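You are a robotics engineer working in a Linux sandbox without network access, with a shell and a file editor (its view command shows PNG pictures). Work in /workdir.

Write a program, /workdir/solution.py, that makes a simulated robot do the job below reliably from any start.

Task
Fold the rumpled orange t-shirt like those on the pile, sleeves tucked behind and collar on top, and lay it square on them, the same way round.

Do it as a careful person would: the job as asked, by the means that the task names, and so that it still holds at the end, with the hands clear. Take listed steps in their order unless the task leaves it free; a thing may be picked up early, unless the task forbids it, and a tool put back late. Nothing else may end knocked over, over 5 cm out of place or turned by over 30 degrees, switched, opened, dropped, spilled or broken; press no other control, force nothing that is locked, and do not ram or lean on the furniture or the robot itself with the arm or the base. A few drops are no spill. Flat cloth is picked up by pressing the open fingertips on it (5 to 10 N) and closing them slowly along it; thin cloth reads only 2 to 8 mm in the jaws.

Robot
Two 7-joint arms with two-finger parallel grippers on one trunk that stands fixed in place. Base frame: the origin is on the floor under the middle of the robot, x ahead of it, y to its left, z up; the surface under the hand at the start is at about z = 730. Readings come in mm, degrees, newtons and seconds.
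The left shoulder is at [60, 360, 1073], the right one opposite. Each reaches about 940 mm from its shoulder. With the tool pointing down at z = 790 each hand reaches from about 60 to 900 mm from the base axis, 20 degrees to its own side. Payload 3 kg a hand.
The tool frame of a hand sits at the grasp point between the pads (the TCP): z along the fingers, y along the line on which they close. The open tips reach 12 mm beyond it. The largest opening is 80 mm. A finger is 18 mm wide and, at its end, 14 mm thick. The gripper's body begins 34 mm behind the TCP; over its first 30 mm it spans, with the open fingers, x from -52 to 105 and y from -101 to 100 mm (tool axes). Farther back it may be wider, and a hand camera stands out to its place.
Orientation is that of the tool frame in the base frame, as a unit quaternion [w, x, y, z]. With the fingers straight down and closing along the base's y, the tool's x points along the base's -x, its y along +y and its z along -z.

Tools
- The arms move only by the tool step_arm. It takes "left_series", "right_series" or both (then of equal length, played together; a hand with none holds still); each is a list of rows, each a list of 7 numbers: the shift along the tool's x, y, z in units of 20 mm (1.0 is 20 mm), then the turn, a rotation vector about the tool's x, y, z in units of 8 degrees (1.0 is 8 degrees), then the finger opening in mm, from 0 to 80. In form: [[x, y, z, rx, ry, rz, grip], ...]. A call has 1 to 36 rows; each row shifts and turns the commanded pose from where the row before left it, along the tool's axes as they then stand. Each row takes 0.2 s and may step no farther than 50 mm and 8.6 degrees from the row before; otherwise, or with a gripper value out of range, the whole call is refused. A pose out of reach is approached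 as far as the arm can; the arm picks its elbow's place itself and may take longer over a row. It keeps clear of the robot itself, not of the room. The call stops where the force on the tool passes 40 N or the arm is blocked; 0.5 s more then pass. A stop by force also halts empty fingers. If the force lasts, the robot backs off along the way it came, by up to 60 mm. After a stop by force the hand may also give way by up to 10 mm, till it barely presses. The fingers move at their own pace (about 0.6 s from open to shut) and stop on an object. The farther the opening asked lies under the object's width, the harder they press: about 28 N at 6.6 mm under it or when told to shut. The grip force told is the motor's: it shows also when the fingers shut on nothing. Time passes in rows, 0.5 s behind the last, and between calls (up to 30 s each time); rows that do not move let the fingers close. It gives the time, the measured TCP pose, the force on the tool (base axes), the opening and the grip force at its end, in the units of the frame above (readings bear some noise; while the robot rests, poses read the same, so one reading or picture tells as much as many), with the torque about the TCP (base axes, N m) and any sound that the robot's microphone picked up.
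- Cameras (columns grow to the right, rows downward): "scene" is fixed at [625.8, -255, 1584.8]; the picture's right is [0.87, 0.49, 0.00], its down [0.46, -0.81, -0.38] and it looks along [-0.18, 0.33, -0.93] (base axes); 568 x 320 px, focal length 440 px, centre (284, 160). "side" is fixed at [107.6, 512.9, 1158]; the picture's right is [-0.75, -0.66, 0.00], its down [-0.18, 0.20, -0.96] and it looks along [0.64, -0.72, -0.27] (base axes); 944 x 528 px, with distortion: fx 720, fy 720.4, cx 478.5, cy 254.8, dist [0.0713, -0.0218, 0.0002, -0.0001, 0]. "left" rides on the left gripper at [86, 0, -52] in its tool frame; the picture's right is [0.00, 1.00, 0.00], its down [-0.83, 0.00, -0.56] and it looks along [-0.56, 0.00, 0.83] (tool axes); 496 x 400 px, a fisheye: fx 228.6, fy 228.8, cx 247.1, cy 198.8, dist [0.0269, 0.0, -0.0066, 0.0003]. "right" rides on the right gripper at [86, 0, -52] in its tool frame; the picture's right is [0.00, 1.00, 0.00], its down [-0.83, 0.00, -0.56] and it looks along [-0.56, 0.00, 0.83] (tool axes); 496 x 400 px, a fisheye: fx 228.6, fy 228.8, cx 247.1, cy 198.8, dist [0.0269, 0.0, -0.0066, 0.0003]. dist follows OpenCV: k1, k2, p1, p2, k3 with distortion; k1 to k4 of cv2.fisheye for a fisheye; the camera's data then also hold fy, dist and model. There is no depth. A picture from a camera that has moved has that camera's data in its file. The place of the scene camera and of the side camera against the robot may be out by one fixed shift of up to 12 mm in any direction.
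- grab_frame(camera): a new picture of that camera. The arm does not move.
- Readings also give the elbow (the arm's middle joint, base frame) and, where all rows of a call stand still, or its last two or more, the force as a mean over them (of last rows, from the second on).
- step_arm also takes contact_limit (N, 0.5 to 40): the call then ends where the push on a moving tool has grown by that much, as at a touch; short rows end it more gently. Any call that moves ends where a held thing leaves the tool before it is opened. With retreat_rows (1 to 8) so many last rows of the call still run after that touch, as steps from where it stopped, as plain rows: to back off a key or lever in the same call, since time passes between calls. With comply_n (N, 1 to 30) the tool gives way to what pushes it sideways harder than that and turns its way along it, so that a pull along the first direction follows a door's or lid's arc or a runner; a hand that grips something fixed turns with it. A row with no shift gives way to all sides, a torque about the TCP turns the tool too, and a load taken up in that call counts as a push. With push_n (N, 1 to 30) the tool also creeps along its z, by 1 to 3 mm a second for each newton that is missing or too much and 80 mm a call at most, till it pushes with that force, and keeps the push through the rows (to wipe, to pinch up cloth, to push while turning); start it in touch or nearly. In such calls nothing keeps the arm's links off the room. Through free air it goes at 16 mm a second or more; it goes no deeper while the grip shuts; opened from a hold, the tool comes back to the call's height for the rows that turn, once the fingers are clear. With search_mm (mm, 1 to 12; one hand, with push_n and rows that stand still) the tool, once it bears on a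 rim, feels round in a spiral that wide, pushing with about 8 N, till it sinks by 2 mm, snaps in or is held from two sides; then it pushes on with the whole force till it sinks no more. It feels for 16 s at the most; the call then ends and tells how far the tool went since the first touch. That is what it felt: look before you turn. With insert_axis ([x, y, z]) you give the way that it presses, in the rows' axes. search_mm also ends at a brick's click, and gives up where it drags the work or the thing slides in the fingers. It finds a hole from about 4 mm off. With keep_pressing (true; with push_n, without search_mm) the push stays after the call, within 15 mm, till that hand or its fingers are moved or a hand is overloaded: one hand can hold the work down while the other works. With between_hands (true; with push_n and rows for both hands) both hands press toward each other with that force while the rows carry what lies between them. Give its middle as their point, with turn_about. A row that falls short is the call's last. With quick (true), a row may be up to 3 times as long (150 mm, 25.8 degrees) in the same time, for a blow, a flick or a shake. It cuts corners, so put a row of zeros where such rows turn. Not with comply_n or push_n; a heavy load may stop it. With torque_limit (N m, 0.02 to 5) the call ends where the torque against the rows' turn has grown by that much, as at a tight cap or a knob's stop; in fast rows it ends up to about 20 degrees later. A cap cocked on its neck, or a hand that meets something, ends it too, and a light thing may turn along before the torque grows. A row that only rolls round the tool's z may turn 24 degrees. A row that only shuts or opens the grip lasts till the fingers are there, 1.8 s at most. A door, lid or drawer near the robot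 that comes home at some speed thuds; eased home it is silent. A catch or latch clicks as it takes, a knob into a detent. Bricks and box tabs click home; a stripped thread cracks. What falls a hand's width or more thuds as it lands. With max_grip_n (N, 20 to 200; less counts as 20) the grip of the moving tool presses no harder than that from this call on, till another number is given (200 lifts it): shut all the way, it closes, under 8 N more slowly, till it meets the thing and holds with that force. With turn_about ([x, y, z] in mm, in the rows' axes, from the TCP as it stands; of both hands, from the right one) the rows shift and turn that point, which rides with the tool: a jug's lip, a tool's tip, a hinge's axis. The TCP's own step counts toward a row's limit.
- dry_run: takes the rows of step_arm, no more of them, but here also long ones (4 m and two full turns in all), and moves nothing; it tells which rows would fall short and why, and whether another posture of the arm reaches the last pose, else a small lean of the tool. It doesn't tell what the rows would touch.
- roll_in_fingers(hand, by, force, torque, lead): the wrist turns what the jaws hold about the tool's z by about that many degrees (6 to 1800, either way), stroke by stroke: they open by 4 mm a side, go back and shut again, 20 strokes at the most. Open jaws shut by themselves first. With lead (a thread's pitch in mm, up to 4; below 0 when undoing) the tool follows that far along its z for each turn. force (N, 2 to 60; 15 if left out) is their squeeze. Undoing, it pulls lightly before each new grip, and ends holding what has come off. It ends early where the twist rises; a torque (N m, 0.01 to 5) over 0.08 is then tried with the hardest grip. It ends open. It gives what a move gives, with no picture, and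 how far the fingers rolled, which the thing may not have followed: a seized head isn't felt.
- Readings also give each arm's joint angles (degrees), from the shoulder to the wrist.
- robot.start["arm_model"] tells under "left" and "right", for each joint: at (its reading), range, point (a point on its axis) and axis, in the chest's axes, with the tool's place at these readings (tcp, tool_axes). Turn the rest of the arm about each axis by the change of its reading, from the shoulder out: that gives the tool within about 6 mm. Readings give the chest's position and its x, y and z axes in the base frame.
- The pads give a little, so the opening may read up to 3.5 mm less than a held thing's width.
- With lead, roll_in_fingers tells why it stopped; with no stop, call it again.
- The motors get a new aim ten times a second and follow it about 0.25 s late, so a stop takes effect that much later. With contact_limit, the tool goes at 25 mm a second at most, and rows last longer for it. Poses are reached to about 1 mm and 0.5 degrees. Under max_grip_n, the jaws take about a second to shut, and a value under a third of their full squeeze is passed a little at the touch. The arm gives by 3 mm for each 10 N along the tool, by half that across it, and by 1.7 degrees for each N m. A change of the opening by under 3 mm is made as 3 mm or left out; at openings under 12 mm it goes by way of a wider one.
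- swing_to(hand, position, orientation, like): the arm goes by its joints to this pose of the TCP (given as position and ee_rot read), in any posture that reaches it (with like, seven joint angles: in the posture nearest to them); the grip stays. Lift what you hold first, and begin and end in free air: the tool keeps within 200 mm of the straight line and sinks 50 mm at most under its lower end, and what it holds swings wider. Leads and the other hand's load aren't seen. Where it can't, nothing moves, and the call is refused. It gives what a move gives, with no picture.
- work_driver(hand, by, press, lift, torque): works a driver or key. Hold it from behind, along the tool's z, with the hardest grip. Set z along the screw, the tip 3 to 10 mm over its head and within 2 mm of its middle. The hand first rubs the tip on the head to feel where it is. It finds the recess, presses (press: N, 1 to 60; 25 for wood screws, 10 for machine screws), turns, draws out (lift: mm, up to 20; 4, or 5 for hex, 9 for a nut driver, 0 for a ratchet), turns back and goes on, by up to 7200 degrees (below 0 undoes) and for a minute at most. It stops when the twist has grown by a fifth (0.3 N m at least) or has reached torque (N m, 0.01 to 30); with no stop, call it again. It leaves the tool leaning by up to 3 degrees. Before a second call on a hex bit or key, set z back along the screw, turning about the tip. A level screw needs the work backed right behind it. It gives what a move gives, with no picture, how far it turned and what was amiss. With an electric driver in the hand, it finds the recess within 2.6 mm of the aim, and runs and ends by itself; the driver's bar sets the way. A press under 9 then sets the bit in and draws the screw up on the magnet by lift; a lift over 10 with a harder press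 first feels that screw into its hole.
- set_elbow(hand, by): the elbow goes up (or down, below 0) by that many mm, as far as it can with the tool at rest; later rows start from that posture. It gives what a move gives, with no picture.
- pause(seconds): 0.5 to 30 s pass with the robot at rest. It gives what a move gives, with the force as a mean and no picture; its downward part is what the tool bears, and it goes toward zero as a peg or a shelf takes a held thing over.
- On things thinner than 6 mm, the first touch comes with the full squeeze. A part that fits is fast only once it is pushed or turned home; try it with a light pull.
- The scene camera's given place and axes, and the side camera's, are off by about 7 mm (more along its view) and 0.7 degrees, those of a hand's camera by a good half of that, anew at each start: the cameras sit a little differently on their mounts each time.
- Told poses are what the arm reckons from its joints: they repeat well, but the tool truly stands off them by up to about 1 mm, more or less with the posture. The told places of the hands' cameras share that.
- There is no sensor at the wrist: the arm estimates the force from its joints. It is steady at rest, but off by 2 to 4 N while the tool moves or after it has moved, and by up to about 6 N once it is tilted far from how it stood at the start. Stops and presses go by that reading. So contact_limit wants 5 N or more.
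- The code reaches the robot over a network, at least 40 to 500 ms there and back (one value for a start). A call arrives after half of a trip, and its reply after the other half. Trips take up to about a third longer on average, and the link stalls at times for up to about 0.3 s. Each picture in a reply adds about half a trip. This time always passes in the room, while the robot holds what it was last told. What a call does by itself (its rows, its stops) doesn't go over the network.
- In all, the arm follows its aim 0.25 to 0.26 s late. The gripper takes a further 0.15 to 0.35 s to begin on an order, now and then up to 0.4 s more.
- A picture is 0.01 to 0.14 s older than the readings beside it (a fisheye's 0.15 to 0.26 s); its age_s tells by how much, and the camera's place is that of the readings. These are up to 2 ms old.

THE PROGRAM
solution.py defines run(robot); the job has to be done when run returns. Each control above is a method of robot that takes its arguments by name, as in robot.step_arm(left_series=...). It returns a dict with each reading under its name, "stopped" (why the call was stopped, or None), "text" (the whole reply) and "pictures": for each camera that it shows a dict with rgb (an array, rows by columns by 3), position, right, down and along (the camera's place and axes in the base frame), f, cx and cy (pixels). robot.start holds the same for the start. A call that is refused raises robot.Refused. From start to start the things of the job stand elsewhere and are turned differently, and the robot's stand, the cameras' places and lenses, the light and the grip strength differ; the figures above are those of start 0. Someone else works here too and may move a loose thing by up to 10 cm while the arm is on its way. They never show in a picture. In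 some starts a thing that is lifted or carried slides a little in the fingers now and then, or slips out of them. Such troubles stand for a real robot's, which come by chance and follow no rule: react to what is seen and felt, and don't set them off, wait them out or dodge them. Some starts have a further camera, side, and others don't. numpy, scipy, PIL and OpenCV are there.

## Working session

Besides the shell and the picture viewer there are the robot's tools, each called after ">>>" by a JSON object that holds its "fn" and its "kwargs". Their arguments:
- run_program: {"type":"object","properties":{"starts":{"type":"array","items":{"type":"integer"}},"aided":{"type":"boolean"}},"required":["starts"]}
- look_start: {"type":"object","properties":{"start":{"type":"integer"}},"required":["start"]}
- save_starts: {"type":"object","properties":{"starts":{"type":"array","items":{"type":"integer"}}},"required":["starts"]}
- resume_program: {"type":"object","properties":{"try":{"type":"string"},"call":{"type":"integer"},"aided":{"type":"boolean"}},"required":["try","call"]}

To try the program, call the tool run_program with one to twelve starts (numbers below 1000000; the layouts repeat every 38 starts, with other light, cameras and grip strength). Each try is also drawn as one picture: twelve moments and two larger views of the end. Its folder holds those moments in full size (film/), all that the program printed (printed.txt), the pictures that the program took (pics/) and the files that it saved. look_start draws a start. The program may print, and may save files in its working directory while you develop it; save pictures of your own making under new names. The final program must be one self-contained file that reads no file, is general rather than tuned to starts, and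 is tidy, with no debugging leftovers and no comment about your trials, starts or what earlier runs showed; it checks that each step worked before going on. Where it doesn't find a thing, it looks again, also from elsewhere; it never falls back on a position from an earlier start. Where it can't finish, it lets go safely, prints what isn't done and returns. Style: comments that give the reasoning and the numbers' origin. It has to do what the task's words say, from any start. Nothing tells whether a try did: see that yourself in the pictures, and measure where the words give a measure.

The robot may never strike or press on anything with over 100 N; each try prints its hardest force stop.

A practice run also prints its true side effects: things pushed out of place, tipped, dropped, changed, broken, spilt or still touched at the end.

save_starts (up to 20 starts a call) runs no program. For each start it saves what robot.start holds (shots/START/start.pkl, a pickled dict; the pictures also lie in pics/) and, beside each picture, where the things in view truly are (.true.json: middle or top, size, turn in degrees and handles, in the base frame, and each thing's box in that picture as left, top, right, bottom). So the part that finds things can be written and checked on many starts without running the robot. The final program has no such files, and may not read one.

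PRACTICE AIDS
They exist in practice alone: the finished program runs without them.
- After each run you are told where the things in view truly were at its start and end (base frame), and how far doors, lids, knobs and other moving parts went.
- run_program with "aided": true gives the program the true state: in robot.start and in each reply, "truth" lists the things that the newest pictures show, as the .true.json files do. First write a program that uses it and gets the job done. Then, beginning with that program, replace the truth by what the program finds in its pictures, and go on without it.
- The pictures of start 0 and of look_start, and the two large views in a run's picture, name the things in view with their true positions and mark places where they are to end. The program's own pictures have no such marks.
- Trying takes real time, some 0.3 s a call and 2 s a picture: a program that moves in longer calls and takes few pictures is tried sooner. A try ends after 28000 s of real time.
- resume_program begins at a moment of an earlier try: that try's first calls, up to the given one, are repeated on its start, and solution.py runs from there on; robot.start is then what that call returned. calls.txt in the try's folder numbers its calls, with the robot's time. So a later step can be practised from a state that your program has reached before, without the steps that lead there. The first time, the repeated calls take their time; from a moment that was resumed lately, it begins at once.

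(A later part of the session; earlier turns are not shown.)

```bash
cd /workdir; sed -n 1,370p src/c_job.py
```

```text
# ---------------------------------------------------------------- the job

# The places at which the pile can be shoved, by the degrees round from its collar: four sides and three
# corners. For each, measured on the pile: how far from its middle the TCP is when the open fingertips
# touch, and by how many degrees that side lies askew.
SIDES = {0: (125, -1.5), 90: (108, -4.0), 180: (131, 2.5), -90: (114, 3.0),
         -41: (131, 0.0), 139: (131, 0.0), -139: (131, 0.0)}


def across_reach(x, distance):
    """How far past the robot's middle a hand gets at that x, within that distance of its shoulder."""
    return np.sqrt(distance ** 2 - (x - SHOULDER["left"][0]) ** 2) - SHOULDER["left"][1]


def radius(hand, points):
    """Level distance from a hand's shoulder. At the table a hand works upright from 290 to 790 mm,
    and leaning by 20 degrees out to 850; in the air it can lean more, and gets to about 900."""
    return np.linalg.norm(np.asarray(points) - SHOULDER[hand][:2], axis=-1)


def shy_stance(spot, yaw):
    """The left hand's stance in front of the basket: its narrow side leads, and it leans away from the rim."""
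    return dict(xy=spot, yaw=yaw, pitch=level_pitch("left", [*spot, TABLE + TIP], yaw, 15)[0], roll=0)


def abreast(middle, z, angle, roll, half, skew=0.0, rise=0.0):
    """Both hands side by side, facing that way and closing along it, their cameras outward. Roll swings
    the fingers ahead; skew puts the left hand ahead and the right one behind, rise above and below."""
    return {h: dict(xy=middle + OUT[h] * (half * way(angle + 90) + skew * way(angle)), z=z + rise * OUT[h],
                    roll=roll * OUT[h], yaw=wrap(angle - 90 * OUT[h], -60 * OUT[h])) for h in HANDS}


class Job:
    def __init__(self, robot):
        self.arms = Arms(robot)
        self.near = None                # x of the table's near edge
        self.pile = None
        self.aligned = False            # the cameras' mounts have been measured
        self.yc = None                  # y of the open shirt's middle
        self.home = None                # where the pile belongs, while it stands elsewhere
        self.carried = False            # the shirt has been over the pile, and may be on it
        self.stacked = False            # it has been laid on the pile
        self.fresh = False              # and has not been looked at there yet

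    # ------------------------------------------------------------ places

    @property
    def xn(self):
        """Near edge of the open shirt. The work keeps to the table's front 430 mm, as the basket is
        behind; where the table is close to the robot, it begins a little farther in."""
        return self.near + np.clip(330 - self.near, 30, 48)

    @property
    def x_limit(self):
        """The farthest pinch: the basket's rim is 430 mm from the table's edge, and a hand takes up 40."""
        return self.near + 390

    @property
    def y_limit(self):
        """How far left both hands can work side by side: far out the right one's reach sets that, and
        near the robot the left arm's foot."""
        return min(across_reach(self.xn + 20, 840), 0.7 * self.xn + 6)

    # ------------------------------------------------------------ looking

    def overview(self, x, y, z=400.0):
        """Both cameras look down toward each other; from 400 mm they take in the whole open shirt."""
        self.arms.travel({h: dict(x=x, y=y + 200 * OUT[h], z=TABLE + z, yaw=-90 * OUT[h], pitch=-5, roll=0, grip=80)
                          for h in HANDS}, TABLE + 150)
        return [self.arms.picture(h) for h in HANDS]

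    def survey(self):
        """Look over the whole table, from farther right and left too while something does not show.
        Gives the shirt's mask, or None if it does not lie beside the pile."""
        for y in (0, -150, 120):
            self.arms.travel({h: dict(x=480, y=y - 70 + 260 * OUT[h], z=TABLE + 490, yaw=0, pitch=-5, roll=0, grip=80)
                              for h in HANDS})
            cameras = [self.arms.picture(h) for h in HANDS] + self.overview(500, y, 470)
            self.near = self.near or find_edge(cameras[2:])
            spot = None if self.pile is None else self.pile.origin
            # The right hand's pictures come first. A shirt on the pile may hide the print that was seen before.
            self.pile = next(filter(None, (find_pile(cameras[k], spot) for k in (1, 3, 0))), self.pile)
            if self.near and self.pile:
                # The hem leaves room for a hand beside the pile, and the collar is in easy reach of the left one.
                self.yc = max(self.pile.leftmost() + 95 + LENGTH / 2, 130, 0.37 * self.xn)
                log('near', self.near, 'pile', self.pile.origin.round(), round(self.pile.angle, 1), 'yc', round(self.yc), 'xn', self.xn)
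                with contextlib.suppress(Trouble):
                    return self.shirt_in(cameras, 8)[1]
                if self.carried:
                    break
        if not (self.near and self.pile):
            raise Trouble("the pile or the table's edge does not show")
        return None

    def sighting(self, hand, spot, yaw, pitch, z):
        """What one view shows of the pile's dots, as a list of one or none."""
        with contextlib.suppress(Trouble):
            self.arms.travel({hand: dict(xy=spot, z=TABLE + z, yaw=yaw, pitch=pitch, roll=0, grip=80)})
        camera = self.arms.picture(hand)
        height = DOT_HEIGHTS.mean()
        return [(hand, camera, np.column_stack([dots, [height] * 4]))
                for middle, _, misfit, dots in Plan([camera], height).prints()
                if misfit < 7 and np.linalg.norm(middle - self.pile.origin) < 40][:1]

    def align_cameras(self):
        """The mounts' errors put things up to 11 mm off, of the 25 that neatness allows. Such an error
        turns with the hand, so the right camera looks at the pile's dots from three sides. Then both look
        at them from as far as they will look at the shirt."""
        for _ in range(2):
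            self.survey()
            dots, sightings = self.pile.place(*DOTS.mean(0)), []
            self.park("left")
            for yaw, ahead, pitch, z in ((120, 20, -20, 340), (30, 20, -20, 340), (-60, 20, -20, 340), (-60, 200, -5, 400)):
                spot = np.clip(dots - ahead * way(yaw), [380, -620], [800, -30])        # within the right hand's reach
                sightings += self.sighting("right", spot, yaw, pitch, z)
            self.park("right")
            spot = np.clip(dots + [0, 200], [420, -130], [620, 0])                      # and within the left one's
            for aside in (0, 25):
                sightings += self.sighting("left", spot, heading(dots - spot) + aside, -5, 400)
            if len(sightings) > 3:
                mounts, scatter = mount_errors(sightings)
                log('mounts', [s[0][0] for s in sightings], {h: m.round(2).tolist() for h, m in mounts.items()}, round(scatter, 1))
                if scatter < 3:         # more, and the pile was moved between the views
                    self.arms.mounts = mounts
                    break
        self.aligned = True

    def shirt_in(self, cameras, height):
        """The plan view at the height of the cloth's edge, and the mask of the cloth beside the pile."""
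        corners = self.pile.box(PILE_SIZE + 8)
        screen = np.vstack([np.column_stack([corners, [z] * 4]) for z in (TABLE, PILE_TOP - 6)])
        plan = Plan(cameras, TABLE + height, screen)
        # A heap covers about 30000 mm2; what shows of the pile past its screen, much less.
        things = [mask for mask in (opened(m, 5) for m in plan.garments()) if area(mask) > 20000]
        if not things:
            raise Trouble("the shirt does not show")
        return plan, max(things, key=area)

    def look(self, y, height, tag='look'):
        plan, mask = self.shirt_in(self.overview(max(self.xn + 125, 440), y), height)
        dbg(tag, plan, masks=[mask])
        return plan, mask

    def folded(self, y, length):
        return Folded(self.look(y, 12, 'packet')[1], length)

    def over_pile(self, spot):
        """A picture from nearly straight above: at this pitch the camera is 63 mm behind the fingers."""
        spot = np.clip(spot + [0, -20], [400, -900], [800, 0])      # what the right hand reaches at this height
        self.arms.travel({"right": dict(xy=spot, z=TABLE + 340, yaw=90, pitch=-20, roll=0, grip=80)})
        return self.arms.picture("right")

    def locate_pile(self, spot):
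        for shift in ((0, 0), (-60, -90), (60, 90)):
            pile = find_pile(self.over_pile(spot + shift), spot)
            if pile is not None:
                log('pile', pile.origin.round(), round(pile.angle, 1))
                self.pile = pile
                return
        raise Trouble("the pile does not show")

    def stack_outline(self, spot):
        """The pile by its outline alone, as a shirt on it hides its print."""
        mask = stack_mask(Plan([self.over_pile(spot)], PILE_TOP), spot)
        middle, _, angle = cv2.minAreaRect(points_of(mask).astype(np.float32))
        return Frame(middle, wrap(angle, self.pile.angle, 90))

    # ------------------------------------------------------------ handling

    def park(self, hand):
        """High up on its own side, out of the other arm's way and view."""
        self.arms.travel({hand: dict(x=430, y=560 * OUT[hand], z=TABLE + 400, yaw=-90 * OUT[hand], pitch=0, roll=0)})

    def follow(self, stops, **options):
        self.arms.move({h: [stop[h] for stop in stops] for h in HANDS}, **options)

    def pinch(self, stances, opening=44.0, surface=TABLE + 3.0, approach=True, least=(1.2, 1.2), feel=2):
        """Press the open fingertips on the cloth and close them. From the pile's height down they
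        go slowly, so that nothing is hit hard should it have been moved under them. They then
        feel for the cloth for some rows, sinking by about 3 mm in each. The wider they open, the more
        layers they gather: one reads up to 2.8 mm, two 3 to 4, and four or more up to 11. A hand that
        has less than its least tries again, wider."""
        arms = self.arms
        z = surface + TIP
        down = {h: {"grip": opening, **stances[h]} for h in stances}
        above = {h: s["xy"] - 130 * np.tan(np.radians(s["pitch"])) * way(s["yaw"]) for h, s in down.items()}
        arms.move({h: [dict(down[h], xy=above[h], z=z + 130)] * approach + [dict(down[h], z=z + 48)] for h in down},
                  ease=1)
        for enough in (least, least, (1.2, 1.2)):
            # A leaning hand touches first with a corner of a fingertip, which is 18 by 14 mm.
            low = {h: z + 1 + np.abs(arms.axes(h)[2, :2]) @ [9, down[h]["grip"] / 2 + 7] for h in down}
            arms.move({h: [dict(z=low[h])] for h in down}, pace=10, ease=1)
            if arms.script is not None:
                return
            try:
                arms.rows({h: [{}] * feel + [dict(grip=0), {}] for h in down}, push_n=7.0)
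            except Trouble:
                # Fingertips that scrape the bare table can trip the force stop; they close without pressing then.
                arms.rows({h: [dict(grip=0), {}] for h in down})
            log('pinched', {h: arms.opening(h) for h in down})
            down = {h: dict(s, grip=min(s["grip"] + 12, 80)) for h, s in down.items()
                    if not enough[HANDS.index(h)] <= arms.opening(h) < 15}
            if not down:
                return
            arms.move({h: [dict(z=z + 12, grip=s["grip"]), dict(s, z=z + 24)] for h, s in down.items()}, wait=2)
        raise Trouble("a pinch caught nothing")

    def pinch_abreast(self, grip, opening, surface, least=3.4, feel=2):
        """So close together, the hands lean apart, by 28 degrees between them. Near the robot the
        left one does the leaning, as the right one's wrist would line up with its forearm."""
        right = np.clip(0.13 * (grip["right"]["xy"][0] - 370), 0, 20)
        lean = {"left": min(28 - right, 20), "right": right}
        grip = {h: dict(g, grip=opening, pitch=level_pitch(h, [*g["xy"], TABLE + 20], g["yaw"], lean[h])[0])
                for h, g in grip.items()}
        log('abreast', {h: (g['xy'].round().tolist(), g['pitch']) for h, g in grip.items()})
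        self.arms.move({h: [dict(g, xy=g["xy"] + [0, 110 * OUT[h]], z=surface + 215), dict(g, z=surface + 95)]
                        for h, g in grip.items()})
        self.pinch(grip, opening, surface, approach=False, least=(least, least), feel=feel)

    def release(self, hands, opening=36.0):
        self.arms.move({h: [dict(grip=opening)] for h in hands})

    def part(self):
        """Take the hands up, and the left one aside."""
        aim = self.arms.aim
        self.arms.move({h: [dict(z=aim[h][2] + 80), dict(y=aim[h][1] + 150 * (h == "left"), z=TABLE + 220, roll=0)]
                        for h in HANDS})

    def set_aside(self, hand):
        """Lay the shirt that hangs from this hand out on the free part of the table, its lowest point
        leftmost. Held by the chest, it hangs about 450 mm low."""
        arms = self.arms
        x = max(self.near + 220, 450)
        first = self.yc + 130 if hand == "left" else min(self.yc + 130, across_reach(x, 800))
        last = min(first, max(first - 280, self.pile.leftmost() + 100))
        free = dict(x=x, y=first, z=TABLE + 520, yaw=-90 * OUT[hand], pitch=0, roll=0)
        arms.travel({hand: free}, TABLE + 420, upright=False)
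        arms.move({hand: [dict(z=TABLE + 400), dict(y=last, z=TABLE + 70)]}, ease=2)
        self.release([hand], 60)
        arms.move({hand: [dict(z=TABLE + 250)]})

    def let_go(self):
        """After a mishap: one hand puts down whatever is still held, and both end open and clear."""
        keeper = next((h for h in HANDS if self.arms.holds(h)), None)
        for hand in sorted(HANDS, key=lambda h: h == keeper):
            for step in [self.set_aside] * (hand == keeper) + [lambda h: self.release([h], 60), self.park]:
                with contextlib.suppress(Trouble):
                    step(hand)

    # ------------------------------------------------------------ opening the shirt

    def tip_of(self, shirt, toward):
        """The tip of the outline that stands out most in that direction, among those the left hand gets at."""
        rim = outline(shirt)
        spokes = rim - points_of(shirt).mean(0)
        barred = (rim[:, 0] > self.x_limit + 20) | (radius("left", rim) > 840)
        return rim[np.argmax(spokes @ toward + np.linalg.norm(spokes, axis=1) - 1000 * barred)]

    def find_shirt(self):
        """The shirt's mask and its leftmost tip. From the pile, or from beyond the left hand's reach,
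        the right hand fetches it first; its narrow pinch takes the top layer only, so the folds drop out."""
        for _ in range(3):
            shirt = self.survey()
            if shirt is None:
                spot = self.pile.place(60, 0)       # just below the collar
            else:
                tip = self.tip_of(shirt, [0, 2])
                if radius("left", tip) < 840:
                    return shirt, tip
                spot = points_of(shirt).mean(0)
            self.park("left")
            # 18 rows of feeling take the fingers from the pile's top down to the table, if need be.
            self.pinch({"right": stance("right", spot, 45, PILE_TOP)}, 32, PILE_TOP + 10, feel=18)
            self.set_aside("right")
        raise Trouble("the shirt does not show")

    def draw_out(self, tip, shirt):
        """The left hand lifts the shirt by a tip, so that the corner farthest from it hangs lowest, and
        lays that corner out on the table. Gives the corner, the cloth's mask and the corner's level
        distance from the hand: about 400 mm if the shirt hangs by its diagonal, and 0 if nothing lies."""
        arms = self.arms
        direction = tip_direction(shirt, tip)
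        spot = tip - 20 * direction
        by_basket = spot[0] > self.x_limit - 70 and spot[1] > 60        # the basket stands on the left
        self.park("right")
        self.pinch({"left": shy_stance(spot, 0.0) if by_basket
                    else stance("left", spot, wrap(heading(direction), -70, 180))})
        # The diagonal is 570 mm long, so at 600 the shirt hangs free. It comes down beside the pile.
        x, y = max(self.near + 180, 450), max(self.pile.leftmost() + 70, -150)
        arms.move({"left": [dict(xy=(tip + points_of(shirt).mean(0)) / 2, z=TABLE + 250, pitch=0),
                            dict(x=x, y=y, z=TABLE + 600, yaw=0)]}, ease=2, wait=2)
        # Going aside faster than it sinks, the hand keeps the cloth stretched and drags the corner straight.
        arms.move({"left": [dict(y=y + aside, z=TABLE + z) for aside, z in ((20, 560), (190, 495), (480, 290))],
                   "right": [{}, {}, dict(x=x, y=y + 60, z=TABLE + 330, yaw=90, pitch=-15)]}, ease=2)
        try:
            plan, shirt = self.shirt_in([arms.picture("right")], 4)
        except Trouble:
            return tip, shirt, 0.0
        # Within 150 mm of the hand the cloth is in the air. More than 408 mm only come of it being seen there.
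        rim = outline(shirt)
        distances = np.linalg.norm(rim - arms.at("left")[:2], axis=1) * (rim[:, 1] < y + 330)
        log('tail', rim[np.argmax(distances)], round(distances.max()))
        dbg('tail', plan, [rim[np.argmax(distances)]], masks=[shirt])
        return rim[np.argmax(distances)], shirt, min(distances.max(), 408)

    def lay_diagonal(self, tail, shirt, span):
        """The right hand takes the tail too, both lay the shirt down toward the robot, and the left
        one lets go to look at it."""
        arms = self.arms
        direction = tip_direction(shirt, tail)
        self.pinch({"right": stance("right", tail - 22 * direction, wrap(heading(direction) + 90, 0, 180))})
        # The left hand is 290 mm up, so the cloth between the hands is at least 92 mm longer than the span.
        xn, y, half = self.xn, self.yc + 20, (span + 92) / 2
        x0 = min(xn + 380, 890)
        arms.move({"left": [dict(z=TABLE + 400), dict(x=x0, y=y + half, yaw=-90)],
                   "right": [dict(z=TABLE + 200, pitch=0), dict(x=x0, y=y - half, z=TABLE + 400, yaw=0)]},
                  ease=2, wait=2)
        arms.move({h: [dict(x=x0 - 110, z=TABLE + 335), dict(x=xn + 10, z=TABLE + 70)] for h in HANDS}, ease=2)
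        arms.move({"left": [dict(y=y + half - 15, z=TABLE + 35)], "right": [dict(z=TABLE + 50)]})
        self.release(["left"], 50)
        arms.travel({"left": dict(x=max(xn + 170, 450), y=y + 90, z=TABLE + 400, pitch=-10, grip=80)}, TABLE + 150)
        plan, shirt = self.shirt_in([arms.picture("left")], 6)
        lie = Lie(shirt)
        log('diagonal', round(lie.score), round(lie.angle))
        dbg('diag', plan, [lie.place(52, 120)], polys=[CUT @ turned(lie.angle).T + lie.origin])
        return lie

    def open_up(self, shirt, tip):
        """Get a sleeve's tip into the left hand and the hem's corner opposite into the right one. Those
        two lie farthest apart, so going from lowest point to lowest point ends at them. Then the left
        hand changes to the shoulder on the corner's side."""
        arms = self.arms
        for _ in range(8):
            tail, shirt, span = self.draw_out(tip, shirt)
            both = span > 230           # room for the right hand beside the hanging cloth
            if both:
                lie = self.lay_diagonal(tail, shirt, span)
                # Hung by that diagonal, its hem points to -135 degrees; the other way round, to +135.
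                if span > 360 and lie.score > 400 and abs(wrap(lie.angle + 135)) < 25:
                    self.pinch({"left": stance("left", lie.place(52, 120), wrap(lie.angle, -90, 180))})
                    self.hang_and_lay(span, 52, corner=True)        # that side is about as long as the span
                    return
            else:
                arms.move({"left": [dict(y=arms.aim["left"][1] + 120, z=TABLE + 60)]}, ease=2)
            self.release([h for h in HANDS if arms.aim[h][6] == 0], 50)
            _, shirt = self.look(self.yc, 6, 'again')
            # What hung lowest lies farthest from the robot if two hands laid it down, else rightmost.
            tip = self.tip_of(shirt, [1, 0] if both else [0, -2])
        raise Trouble("the shirt does not open")

    def hang_and_lay(self, span, top, corner=False):
        """Hang the shirt by one side and lay it down toward the robot. The hands are span apart, the left
        one that far below the collar. With corner, the right one holds the hem's very corner."""
        arms, xn = self.arms, self.xn
        y = {"left": self.yc + LENGTH / 2 - top, "right": self.yc + LENGTH / 2 - top - span}
        # The sleeve hangs 395 mm low; it is dragged a little, which straightens it.
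        x0 = {h: min(xn + 465, 60 + np.sqrt(890 ** 2 - (y[h] - SHOULDER[h][1]) ** 2)) for h in HANDS}
        # A corner lies farther out than the shoulder's pinch, so its hand is higher and leans along the cloth.
        rise, pitch = {"left": 0, "right": 25 * corner}, {"left": 0, "right": 30 * corner}
        # In the end the fingers point over the shirt, as far as the inner reach allows, so that the flap falls on it.
        roll = {h: np.clip((radius(h, [xn, y[h]]) - 310) / 5, 0, 0 if corner else 20) * OUT[h] for h in HANDS}
        arms.move({h: [dict(z=TABLE + 130),
                       dict(x=x0[h] - 130, y=y[h], z=TABLE + 415 + rise[h], yaw=-90 * OUT[h], pitch=pitch[h]),
                       dict(x=x0[h])] for h in HANDS}, ease=2, wait=3)
        arms.move({h: [dict(x=x0[h] - 10, z=TABLE + 395 + rise[h]),
                       dict(x=xn + 45, z=TABLE + 50 + rise[h] / 2, pitch=pitch[h] / 2),
                       dict(x=xn + 8 - rise[h] / 2, z=TABLE + 28, roll=roll[h], pitch=0)] for h in HANDS}, ease=2)
        self.release(HANDS)
```

```bash
cd /workdir; sed -n 371,721p src/c_job.py; cat src/z_dev.py
```

```text
    def turn_over(self, line, top):
        """Hanging by its far side, the shirt drops its pleats. It comes down on its other face, with
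        what lay beyond the pinches folded on top."""
        along = line["left"] - line["right"]
        stances = {h: stance(h, line[h], wrap(heading(along), -90 * OUT[h], 180)) for h in HANDS}
        stances["right"]["roll"] = 3 * np.sign(along @ way(stances["right"]["yaw"] + 90))

        def act():
            # The hem is open, so the right hand has to take both its layers; the shoulder's are sewn together.
            self.pinch({h: dict(stances[h], grip=g) for h, g in zip(HANDS, (36, 44))}, least=(1.2, 3.15))
            self.hang_and_lay(np.linalg.norm(along) + 4, top)

        self.arms.perform(act)

    # ------------------------------------------------------------ folding

    def fold_near_side(self):
        """Turn the shirt over till it lies smooth and face down, its near side folded onto its back.
        The cloth sags between the hands, so the fold forms inside of the pinches: by 17 mm at the
        shoulder and 32 at the hem. Part of the hem's error repeats itself, and is taken off next time."""
        out_hem = NEAR_FOLD + 32
        for turns in range(7):
            shirt = OpenShirt(*self.look(self.yc, 4, 'lie'))
            if turns:
                if shirt.half_folded:
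                    return shirt
                if shirt.length < 465:      # an end is folded under, which hanging by a side does not undo
                    break
                out_hem -= np.clip(0.25 * shirt.off[2], -4, 4)
            line = shirt.line(NEAR_FOLD + 17, out_hem)
            self.turn_over(line, shirt.local(line["left"])[0])
        raise Trouble("the shirt does not come to lie smooth")

    def fold_far_side(self, shirt):
        """Take the far sleeve and hem corner, and mirror them in a line alongside the near fold."""
        arms, edge = self.arms, shirt.fold
        inside = max(10, shirt.sleeve[0] - self.x_limit)
        spots = {"left": shirt.sleeve - inside * shirt.out + 3 * shirt.along,
                 "right": shirt.corner - 18 * (shirt.along + shirt.out)}
        steps = {}
        # The hem is to end a little narrower than the shoulders, which have to hide it. The hands stop short
        # by the cloth that the pinch and the bend use up, on an arc that is low enough to keep the flap slack.
        for h, lift, width, used in (("left", 80, WIDTH + 11, 44 + 1.8 * inside), ("right", 40, WIDTH - 11, 36)):
            along, across = edge.local(spots[h])
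            end = 2 * width - across + used
            steps[h] = [dict(xy=edge.place(along, across + k * (end - across)), z=TABLE + z, pitch=0)
                        for k, z in ((0.12, 15 + 0.6 * lift), (0.5, 15 + lift), (0.88, 22 + 0.5 * lift), (1, 25))]
            log('far', h, round(along), round(across), round(end), round(inside))

        def act():
            self.pinch({"left": shy_stance(spots["left"], edge.angle + 90),
                        "right": stance("right", spots["right"], edge.angle + 180)}, 36)
            arms.move(steps, pace=20, ease=1)
            self.release(HANDS, 30)
            arms.move({h: [dict(z=TABLE + 85)] for h in HANDS}, pace=20)

        arms.perform(act)

    def fold_in_half(self, strip):
        """Bring the hem over onto the shoulders. On the way the strip is drawn to the right, till both
        hands reach those. Gives the y of the packet."""
        arms, angle = self.arms, strip.angle - 180
        opening = 58                    # wide enough to gather the flaps' layers too
        half = np.clip(strip.widths[0] / 2 - 22, 78, 90)        # the grippers' bodies keep them 156 mm apart
        start, skew = far_end(strip.mask, strip, half)
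        start += opening / 2 - 10
        collar = min(strip.length / 2, self.y_limit + 45 - strip.origin[1])
        top = collar - 352              # from here, 227 mm up, the stretched strip has its collar in that place
        log('half collar', strip.place(collar, 0).round(), 'drawn', round(strip.length / 2 - collar), 'skew', round(skew))

        def at(s, z, roll=0, face=0):
            """The hem's skew lies ahead before the fold (face 1), upright in it, and behind after it."""
            return abreast(strip.place(s, 0), TABLE + z, angle, roll, half, face * skew, (face == 0) * skew)

        def act():
            self.pinch_abreast(at(start, 17, -5, 1), opening, TABLE + 4)
            self.follow([at(start + 0.35 * (top - start), 150, 0, 1), at(top, 227), at(collar - 195, 180)],
                        pace=25, ease=2)
            end = collar
            if arms.script is None:     # halfway over, the cameras show how far the collar was really drawn
                plan, mask = self.shirt_in([arms.picture(h) for h in HANDS], 6)
                end = max(strip.local(edge_point(mask, strip.place(collar - 120, t), strip.along))[0]
                          for t in range(-70, 71, 7))
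                dbg('hem', plan, [strip.place(end, 0)], masks=[mask])
                log('half seen', round(end - collar))
                if abs(end - collar) > 90:
                    raise Trouble("the collar is not where it was drawn to")
            land = end - opening + 9    # the cloth that was gathered in the pinches lies beyond them
            self.follow([at(end - 150, 160), at(land - 25, 85, 8, -1), at(land, 38, 14, -1)], pace=22, ease=2)
            self.release(HANDS, 60)
            # The open fingers brush that cloth out toward the collar.
            self.follow([at(land + 10, 42, 0, -1), at(land + 60, 38, 0, -1)], pace=15)
            self.part()

        arms.perform(act, elbow=0.5)
        return strip.place(collar, 0)[1] - PILE_SIZE[0] / 2

    # ------------------------------------------------------------ laying it on the pile

    def carry(self, packet):
        """The packet lies face down. Lifted by its fold, it hangs with the collar lowest, and is turned
        and brought over the pile's far edge."""
        angle = packet.angle - 180
        pile = Frame(self.pile.place(0, -2), self.pile.angle)   # the left hand leans more, and pinches farther in
        half = packet.widths[0] / 2 - 14                        # at the corners, or they would droop
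        start, skew = far_end(packet.mask, packet, half)
        free = packet.length / 2 - start - 37                   # the pinches gather the first 37 mm
        log('variant carry', 'half', round(half), 'free', round(free), 'skew', round(skew))
        lifted, over, turn = packet.place(start + 44, 0), pile.place(124, 0), wrap(pile.angle - angle)

        def hanging(middle, z, facing):
            return abreast(middle, z + free, facing, 0, half + 1, 0, skew)

        def act():
            self.pinch_abreast(abreast(packet.place(start + 14, 0), TABLE + 17, angle, -6, half, skew), 48, TABLE + 8)
            self.follow([hanging(lifted, TABLE + 40, angle)]
                        + [hanging(lifted + k * (over - lifted), PILE_TOP + 45, angle + k * turn)
                           for k in np.linspace(0, 1, 7)], pace=30, ease=2, wait=4)
            self.lay_down(pile, free, half + 1, skew)

        self.carried = self.fresh = True
        self.arms.perform(act, elbow=0.5)

    def lay_down(self, pile, free, half, skew):
        """The collar comes down at the pile's far edge, and the hands draw the fold to its near edge.
        Free is the length that hangs below the fingers, and skew how much more of it under the left hand."""
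        end = 97 - free                 # the collar is dragged 25 mm from where it touches, and so lies flat

        def at(s, z, roll, hanging=0):
            return abreast(pile.place(s, 0), PILE_TOP + z, pile.angle, roll, half, (hanging - 1) * skew, hanging * skew)

        self.follow([at(124, free + 22, 0, 1), at(end + 14, 44, 12), at(end, 33, 14)], pace=20, ease=1)
        self.release(HANDS, 60)
        self.stacked = self.arms.script is None
        # The pinches leave ridges standing; the open fingers roll them out over the fold.
        self.follow([at(end - 10, 48, 0), at(end - 60, 39, 0)], pace=15)
        self.part()

    def lay_again(self, stack):
        """Lift the shirt by the corners of its fold, so that it hangs smooth, and lay it down anew."""
        pile = self.pile
        right, left = (side_line(stack.mask, pile, sign, [-90, 70]) for sign in (-1, 1))
        # On one side the outline is the pile's own, so it shows only half of how far the shoulders are off.
        fold, shoulders = (left + right) / 2 + [0, stack.neck[1] / 2]
        own = Frame(pile.place(0, fold + 0.45 * (shoulders - fold)), pile.angle + heading([200, shoulders - fold]))
        half = (left - right)[0] / 2 - 15
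        start, skew = far_end(stack.mask, own, half)
        start = max(start, -128)        # over the pile's edge there is nothing to press the cloth on
        free = stack.neck[0] + 12 - start - 48      # to the collar's tips, less what the pinches gather
        log('variant again half', round(half), 'mid', round(fold), round(shoulders), 'start', round(start), 'free', round(free), 'skew', round(skew))

        def act():
            grip = abreast(own.place(start + 16, 0), PILE_TOP + 17, own.angle, 0, half, skew)
            self.pinch_abreast(grip, 48, PILE_TOP, least=2.5, feel=4)
            self.follow([abreast(pile.place(s, 0), PILE_TOP + z, pile.angle, 0, half + 1, 0, -skew)
                         for s, z in ((start + 66, 150), (70, free + 20), (124, free + 45))], pace=25, ease=2, wait=4)
            self.lay_down(pile, free, half + 1, -skew)

        self.arms.perform(act, elbow=0.5)

    def look_at_stack(self):
        self.park("left")
        cameras = [self.over_pile(spot) for spot in (self.pile.origin, self.pile.place(60, 105) + [0, 83])]
        dbg('end', Plan(cameras[:1], TABLE + 62), polys=[self.pile.box()])
        dbg('side', Plan(cameras[1:], TABLE + 56), polys=[self.pile.box()])
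        return Stack(cameras, self.pile)

    def check_stack(self, leeway=1.0):
        """A shirt that has just come down with a blemish is laid once more. Each time makes it wider,
        so after that only unfolding it helps."""
        fresh, self.fresh, self.stacked = self.fresh, False, False
        stack = self.look_at_stack()
        if fresh and stack.blemished:
            self.lay_again(stack)
            self.stacked = False
            stack = self.look_at_stack()
        if stack.share > leeway:
            raise Trouble("the shirt is not neat: " + stack.fault)
        self.stacked = True

    # ------------------------------------------------------------ sliding the pile

    def stroke(self, pile, side, distance, tilt):
        """A shove from the side that lies that many degrees round from the pile's collar: the better
        hand for it, the mm of reach that it lacks, its first and last place, and the pile after it.
        The fingertips pass just over the table, so as to take both shirts along; at a corner, where
        they push on two sides, at the height of the lower one's middle."""
        outward = way(pile.angle + side)
        touch = pile.origin + outward * (SIDES[side][0] + TIP * np.sin(np.radians(tilt)))
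        height = TABLE + TIP + (12 if side % 90 else 2.5 + tilt / 15)
        places = np.column_stack([touch + np.outer([30, -distance], outward), [height] * 2])
        fingers = attitude(heading(-outward), tilt, 0.0)[:, 2]
        lack = {h: -ease_of_reach(h, places, fingers).min() for h in HANDS}
        # Farther over than 200 mm, or less near the robot, the left forearm meets the trunk.
        lack["left"] += 1 + max(np.max(-places[:, 1] - np.minimum(0.8 * places[:, 0], 200)), 0)
        # A lean makes up for 50 mm; leaning more, the hand's body meets the pile.
        lack = {h: lack[h] + 5 * max(lack[h] - 50, 0) for h in HANDS}
        hand = min(lack, key=lack.get)
        return hand, lack[hand], places, Frame(pile.origin - distance * outward, pile.angle)

    def after(self, legs):
        return Frame(self.pile.origin - sum(d * way(self.pile.angle + side) for side, d in legs), self.pile.angle)

    def route(self, choices, fault, tilt):
        """The cheapest of those lists of shoves; fault rates where the pile ends, in mm. A mm of that
        costs as much as 20 of sliding, and a mm out of reach or too near the table's edge as much as 10."""
        best = (np.inf, None)
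        rated = ((20 * fault(self.after(legs)) + sum(d + 70 for _, d in legs), legs) for legs in choices)
        for cost, legs in sorted(rated):
            if cost >= best[0]:
                break
            pile = self.pile
            for leg in legs:
                _, lack, _, pile = self.stroke(pile, *leg, tilt)
                cost += 10 * (lack + max(self.near + 70 - pile.origin[0], 0))
            best = min(best, (cost, legs))
        log('route', round(best[0]), best[1])
        return best[1]

    def shove(self, side, distance, tilt=0.0):
        """Slide the pile with both open fingertips; a corner goes between them. Gives where the pile
        should be then. It turns to lie against both, so the hand steers it toward its old heading."""
        arms = self.arms
        hand, lack, (first, last), after = self.stroke(self.pile, side, distance, tilt)
        log('shove', side, round(distance), hand, round(lack), first.round())
        push = unit(last - first)[:2]
        steer = np.clip(self.home.angle - self.pile.angle, -5, 5)
        yaw = wrap(heading(push), -45 * OUT[hand], 180) - SIDES[side][1] + steer
        above = dict(xy=first[:2], z=TABLE + 200, yaw=yaw, pitch=tilt * np.sign(way(yaw) @ push), roll=0, grip=80)

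        def act():
            arms.move({hand: [above, dict(z=TABLE + 75)]}, pace=30, ease=1)
            arms.move({hand: [dict(z=first[2])]}, pace=10)
            arms.move({hand: [dict(xy=last[:2])]}, pace=12, ease=1)
            arms.move({hand: [dict(xy=last[:2] - 25 * push, z=last[2] + 10), dict(z=TABLE + 200)]})

        if hand == "left":
            self.park("right")
        try:
            arms.perform(act, [hand])
        except Trouble:
            log('shove trouble', arms.now['stopped'])
            # The hand backs off; the next picture shows how far the pile got.
            arms.move({hand: [dict(xy=arms.at(hand)[:2] - 15 * push, z=arms.at(hand)[2] + 15), dict(z=TABLE + 200)]})
        if hand == "left":
            self.park("left")
        return after.origin

    def way_in(self, packet_y):
        """The shoves that slide the pile as little as is needed for both hands to work over it."""
        shoves = [(side, d) for side in SIDES for d in range(40, 300, 20)]
        choices = [[]] + [[a] for a in shoves] + [[a, b] for a in shoves for b in shoves if a[0] != b[0]]

        def fault(pile):
            left, right = pile.place(-90, 80), pile.place(-90, -85)     # where the hands let go
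            along, across = pile.local(self.pile.origin)
            back = max(radius("right", pile.place(-160, t)) for t in (0, across)) if along > 18 else np.inf
            front = radius("right", pile.place(160, 0)) if along < -18 else 0.0
            missing = [radius("left", pile.place(124, 89)) - 910,       # the left hand reaches the far corner
                       295 - radius("right", right),                    # the right one the near corner,
                       335 - back, front - 690,                         # and, leaning, the side for the way back
                       (left - right) @ unit(SHOULDER["right"][:2] - right) - 95,   # the left is not in its way
                       pile.leftmost() + 80 - packet_y,                 # a hand fits between pile and packet
                       self.near + 100 - pile.origin[0]]                # the pile stays on the table
            slack = 15.0 * np.any(pile.origin != self.pile.origin)      # a shove is good to about that
            return np.sum(np.maximum(np.add(missing, slack), 0))

        return self.route(choices, fault, 0.0)

    def bring_pile(self, packet):
        self.park("left")
        self.locate_pile(self.pile.origin)
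        for _ in range(4):
            legs = self.way_in(points_of(packet.mask)[:, 1].min())
            if not legs:
                return
            self.home = self.home or self.pile
            self.locate_pile(self.shove(*legs[0]))

    def return_pile(self):
        """Slide the pile back to within 18 mm of where it stood; 50 are allowed. The fingers lean by
        15 degrees, so that they pass under what hangs over its edge."""
        if self.home is None:
            return

        def fault(pile):
            distance = np.linalg.norm(pile.origin - self.home.origin)
            return max(distance - 18, 0) + 5 * max(distance - 35, 0)

        self.park("left")
        seen = self.stack_outline(self.pile.origin)
        bias, twist = self.pile.origin - seen.origin, self.pile.angle - seen.angle
        for _ in range(7):
            along, across = self.pile.local(self.home.origin)
            log('return', round(along), round(across), round(self.pile.angle - self.home.angle, 1))
            a, b = (180 if along > 0 else 0, abs(along)), (90 if across < 0 else -90, abs(across))
            legs = self.route([[], [a], [b], [a, b], [b, a]], fault, 15.0)
            if not legs:
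                break
            self.pile = Frame(self.shove(*legs[0], 15.0), self.pile.angle)
            seen = self.stack_outline(self.pile.origin)
            self.pile = Frame(seen.origin + bias, seen.angle + twist)
        if np.linalg.norm(self.pile.origin - self.home.origin) > 40:
            raise Trouble("the pile does not slide back to its place")
        self.home = None

    # ------------------------------------------------------------ all of it

    def work(self):
        if not self.aligned:
            self.align_cameras()
        if not self.stacked:
            shirt, tip = self.find_shirt()
            if self.home is not None and self.pile.origin[1] > self.home.origin[1]:
                self.return_pile()      # it stands where the open shirt needs the room
                shirt, tip = self.find_shirt()
            self.open_up(shirt, tip)
            self.fold_far_side(self.fold_near_side())
            y = self.fold_in_half(self.folded(self.yc, LENGTH - 14))    # the folded hem lies a little short
            self.bring_pile(self.folded(y, PILE_SIZE[0] - 2))
            self.carry(self.folded(y, PILE_SIZE[0] - 2))
        self.check_stack()
        if self.home is not None:
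            self.return_pile()
            self.check_stack(1.3)       # the pile's place is known less well now


ATTEMPTS = 12
PATIENCE = 2400.0                       # s after which no attempt is begun; a whole one takes 300 to 600


def run(robot):
    job = Job(robot)
    for _ in range(ATTEMPTS):
        try:
            job.work()
            print("The shirt lies folded on the pile.")
            return
        except (Trouble, ValueError) as trouble:        # the latter from an outline so odd that a fit has no points
            log('TROUBLE', trouble, [f.name for f in _tb.extract_tb(trouble.__traceback__)])
            print("Setback:", trouble)
            job.let_go()
        if job.arms.now["t"] > PATIENCE:
            break
    with contextlib.suppress(Trouble):
        job.return_pile()
    if not job.stacked:
        print("Not done: the shirt does not lie folded on the pile.")
    if job.home is not None:
        print("Not done: the pile is not back in its place.")

# DEV
import time as _time, pickle as _pickle, os as _os, traceback as _tb
_STARTS={'[592.8, 198.4, 1058.6]': 0, '[514.4, 235.2, 1042.1]': 1, '[429.2, 320.9, 1070.9]': 2, '[593.8, 146.2, 1058.7]': 3, '[605.8, 155.3, 1085.8]': 4, '[603.1, 122.6, 1071.9]': 5, '[407.8, -46.7, 1083.3]': 6, '[640.3, 276.7, 1090.0]': 7, '[603.7, 276.4, 1009.8]': 8, '[515.4, 243.8, 1014.1]': 9, '[536.8, 280.1, 995.9]': 10, '[529.8, 281.0, 1090.2]': 11, '[408.7, 37.9, 1090.3]': 12, '[482.7, 48.1, 1039.8]': 13, '[657.0, 116.0, 1085.8]': 14, '[587.3, 182.0, 1079.2]': 15, '[520.4, 96.4, 1094.5]': 16, '[580.0, 249.8, 1060.4]': 17, '[407.6, 47.4, 1056.2]': 18, '[648.6, 177.1, 1030.0]': 19, '[652.1, 178.7, 1081.7]': 20, '[520.4, 294.4, 1069.3]': 21, '[491.5, 219.6, 1036.4]': 22, '[545.7, 90.3, 1001.1]': 23, '[577.3, 173.0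, 1096.2]': 24, '[547.9, 265.8, 1085.6]': 25, '[544.4, 225.6, 1058.1]': 26, '[664.5, 197.8, 1021.5]': 27, '[489.9, 257.4, 1068.9]': 28, '[679.6, 126.8, 1073.0]': 29, '[630.8, 204.4, 997.8]': 30, '[561.2, 165.0, 1013.3]': 31, '[551.9, 116.9, 1090.2]': 32, '[607.6, 211.7, 1002.3]': 33, '[606.2, 228.7, 993.7]': 34, '[616.6, 222.6, 1092.1]': 35, '[656.9, 184.3, 1058.1]': 36, '[577.7, 278.0, 1048.0]': 37}
_S={'attempt':0,'n':0,'shots':0,'robot':None}
_ORDER=[0,6,11,14,32,25,22,30,33,5,12,19]
def V(n,every=1):
    k=_ORDER.index(_S['n']) if _S['n'] in _ORDER else _S['n']
    return k//every%n
def log(*a):
    with open('log.txt','a') as f: print(*a,file=f)
def _r(v): return np.round(np.array(v,float)).astype(int).tolist()
class _Log:
    def __init__(s,robot):
        s.r=robot; s.start=robot.start; s.Refused=robot.Refused; s.t0=_time.time(); s.n=0; s.last=None
    def __getattr__(s,name):
        def call(**k):
            rep=getattr(s.r,name)(**k); s.n+=1
            if name=='dry_run':
                log(f'#{s.n} dry',rep['text'].split(chr(10))[0][:200] if 'other arm' in rep['text'] else rep['text'][:300].replace(chr(10),' ')); return rep
            if name=='grab_frame':
                tr=[t for t in rep.get('truth') or [] if t['name']=='orange t-shirt']
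                txt=' '.join(f"{a}={np.array(t[a]).tolist()}".replace('.0','').replace(' ','') for t in tr for a in t if a not in('name','box','centre'))
                txt+=' '+' '.join(f"P{_r(t['centre'][:2])}{round(t['yaw']+90)}".replace(' ','') for t in rep.get('truth') or [] if 'folded' in t['name'])
                if txt!=s.last: log(f"#{s.n} pic {k['camera']}",txt)
                s.last=txt
                return rep
            n=len(k.get('left_series') or k.get('right_series') or [])
            extra=[l for l in rep['text'].split('\n') if 'reach' in l or 'sound' in l or 'heard' in l]
            log(f"#{s.n} [{_time.time()-s.t0:.0f}s t={rep['t']}] {name[:4]} {n}",{a:b for a,b in k.items() if a in('hand','push_n','contact_limit')} or '',
              *[f"| {h[0]} {_r(rep[h+'_position'])} F{_r(rep[h+'_wrist_force'])} w{rep[h+'_grip_width']} q{_r(rep[h+'_joint angles'])}".replace(', ',',') for h in HANDS if h+'_series' in k or k.get('hand')==h],rep['stopped'] or '',*extra)
            return rep
        return call
def dbg(tag,plan,points=(),polys=(),masks=()):
    _S['shots']+=1
    im=np.clip(plan.colour*200,0,255).astype(np.uint8)[:,:,::-1].copy()
    px=lambda p:np.round((np.asarray(p,float)[...,:2][...,::-1]-[PLAN_Y[0],PLAN_X[0]])/CELL).astype(np.int32)
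    for m in masks: cv2.drawContours(im,cv2.findContours(m.astype(np.uint8),cv2.RETR_LIST,cv2.CHAIN_APPROX_NONE)[0],-1,(255,0,255),1)
    for p in polys: cv2.polylines(im,[px(p)],True,(0,160,0),1)
    for p in points: cv2.circle(im,tuple(px(p).tolist()),3,(255,0,0),-1)
    cv2.imwrite(f"d{_S['shots']:02d}_{tag}.png",im[::-1,::-1])
    _pickle.dump(plan.cameras,open(f"d{_S['shots']:02d}_{tag}.pkl",'wb'))
def snap(tag):
    _S['shots']+=1; r=_S['robot']
    for cam in ('side','scene'):
        if cam in _S['cams'] and (cam=='side' or tag=='carry'):
            cv2.imwrite(f"s{_S['shots']:02d}_{tag}_{cam}.jpg",r.grab_frame(camera=cam)['pictures'][cam]['rgb'][:,:,::-1])
_run=run
def run(robot):
    _S['n']=_STARTS.get(str(robot.start['left_position']),100+int(robot.start['left_position'][0]*10)); _S['robot']=_Log(robot); _S['cams']=list(robot.start['pictures']) or ['side','scene']
    log('start',_S['n'],_os.getcwd())
    try: _run(_S['robot'])
    except Exception as e:
        log(_tb.format_exc()); print('EXC',repr(e)[:100])
```

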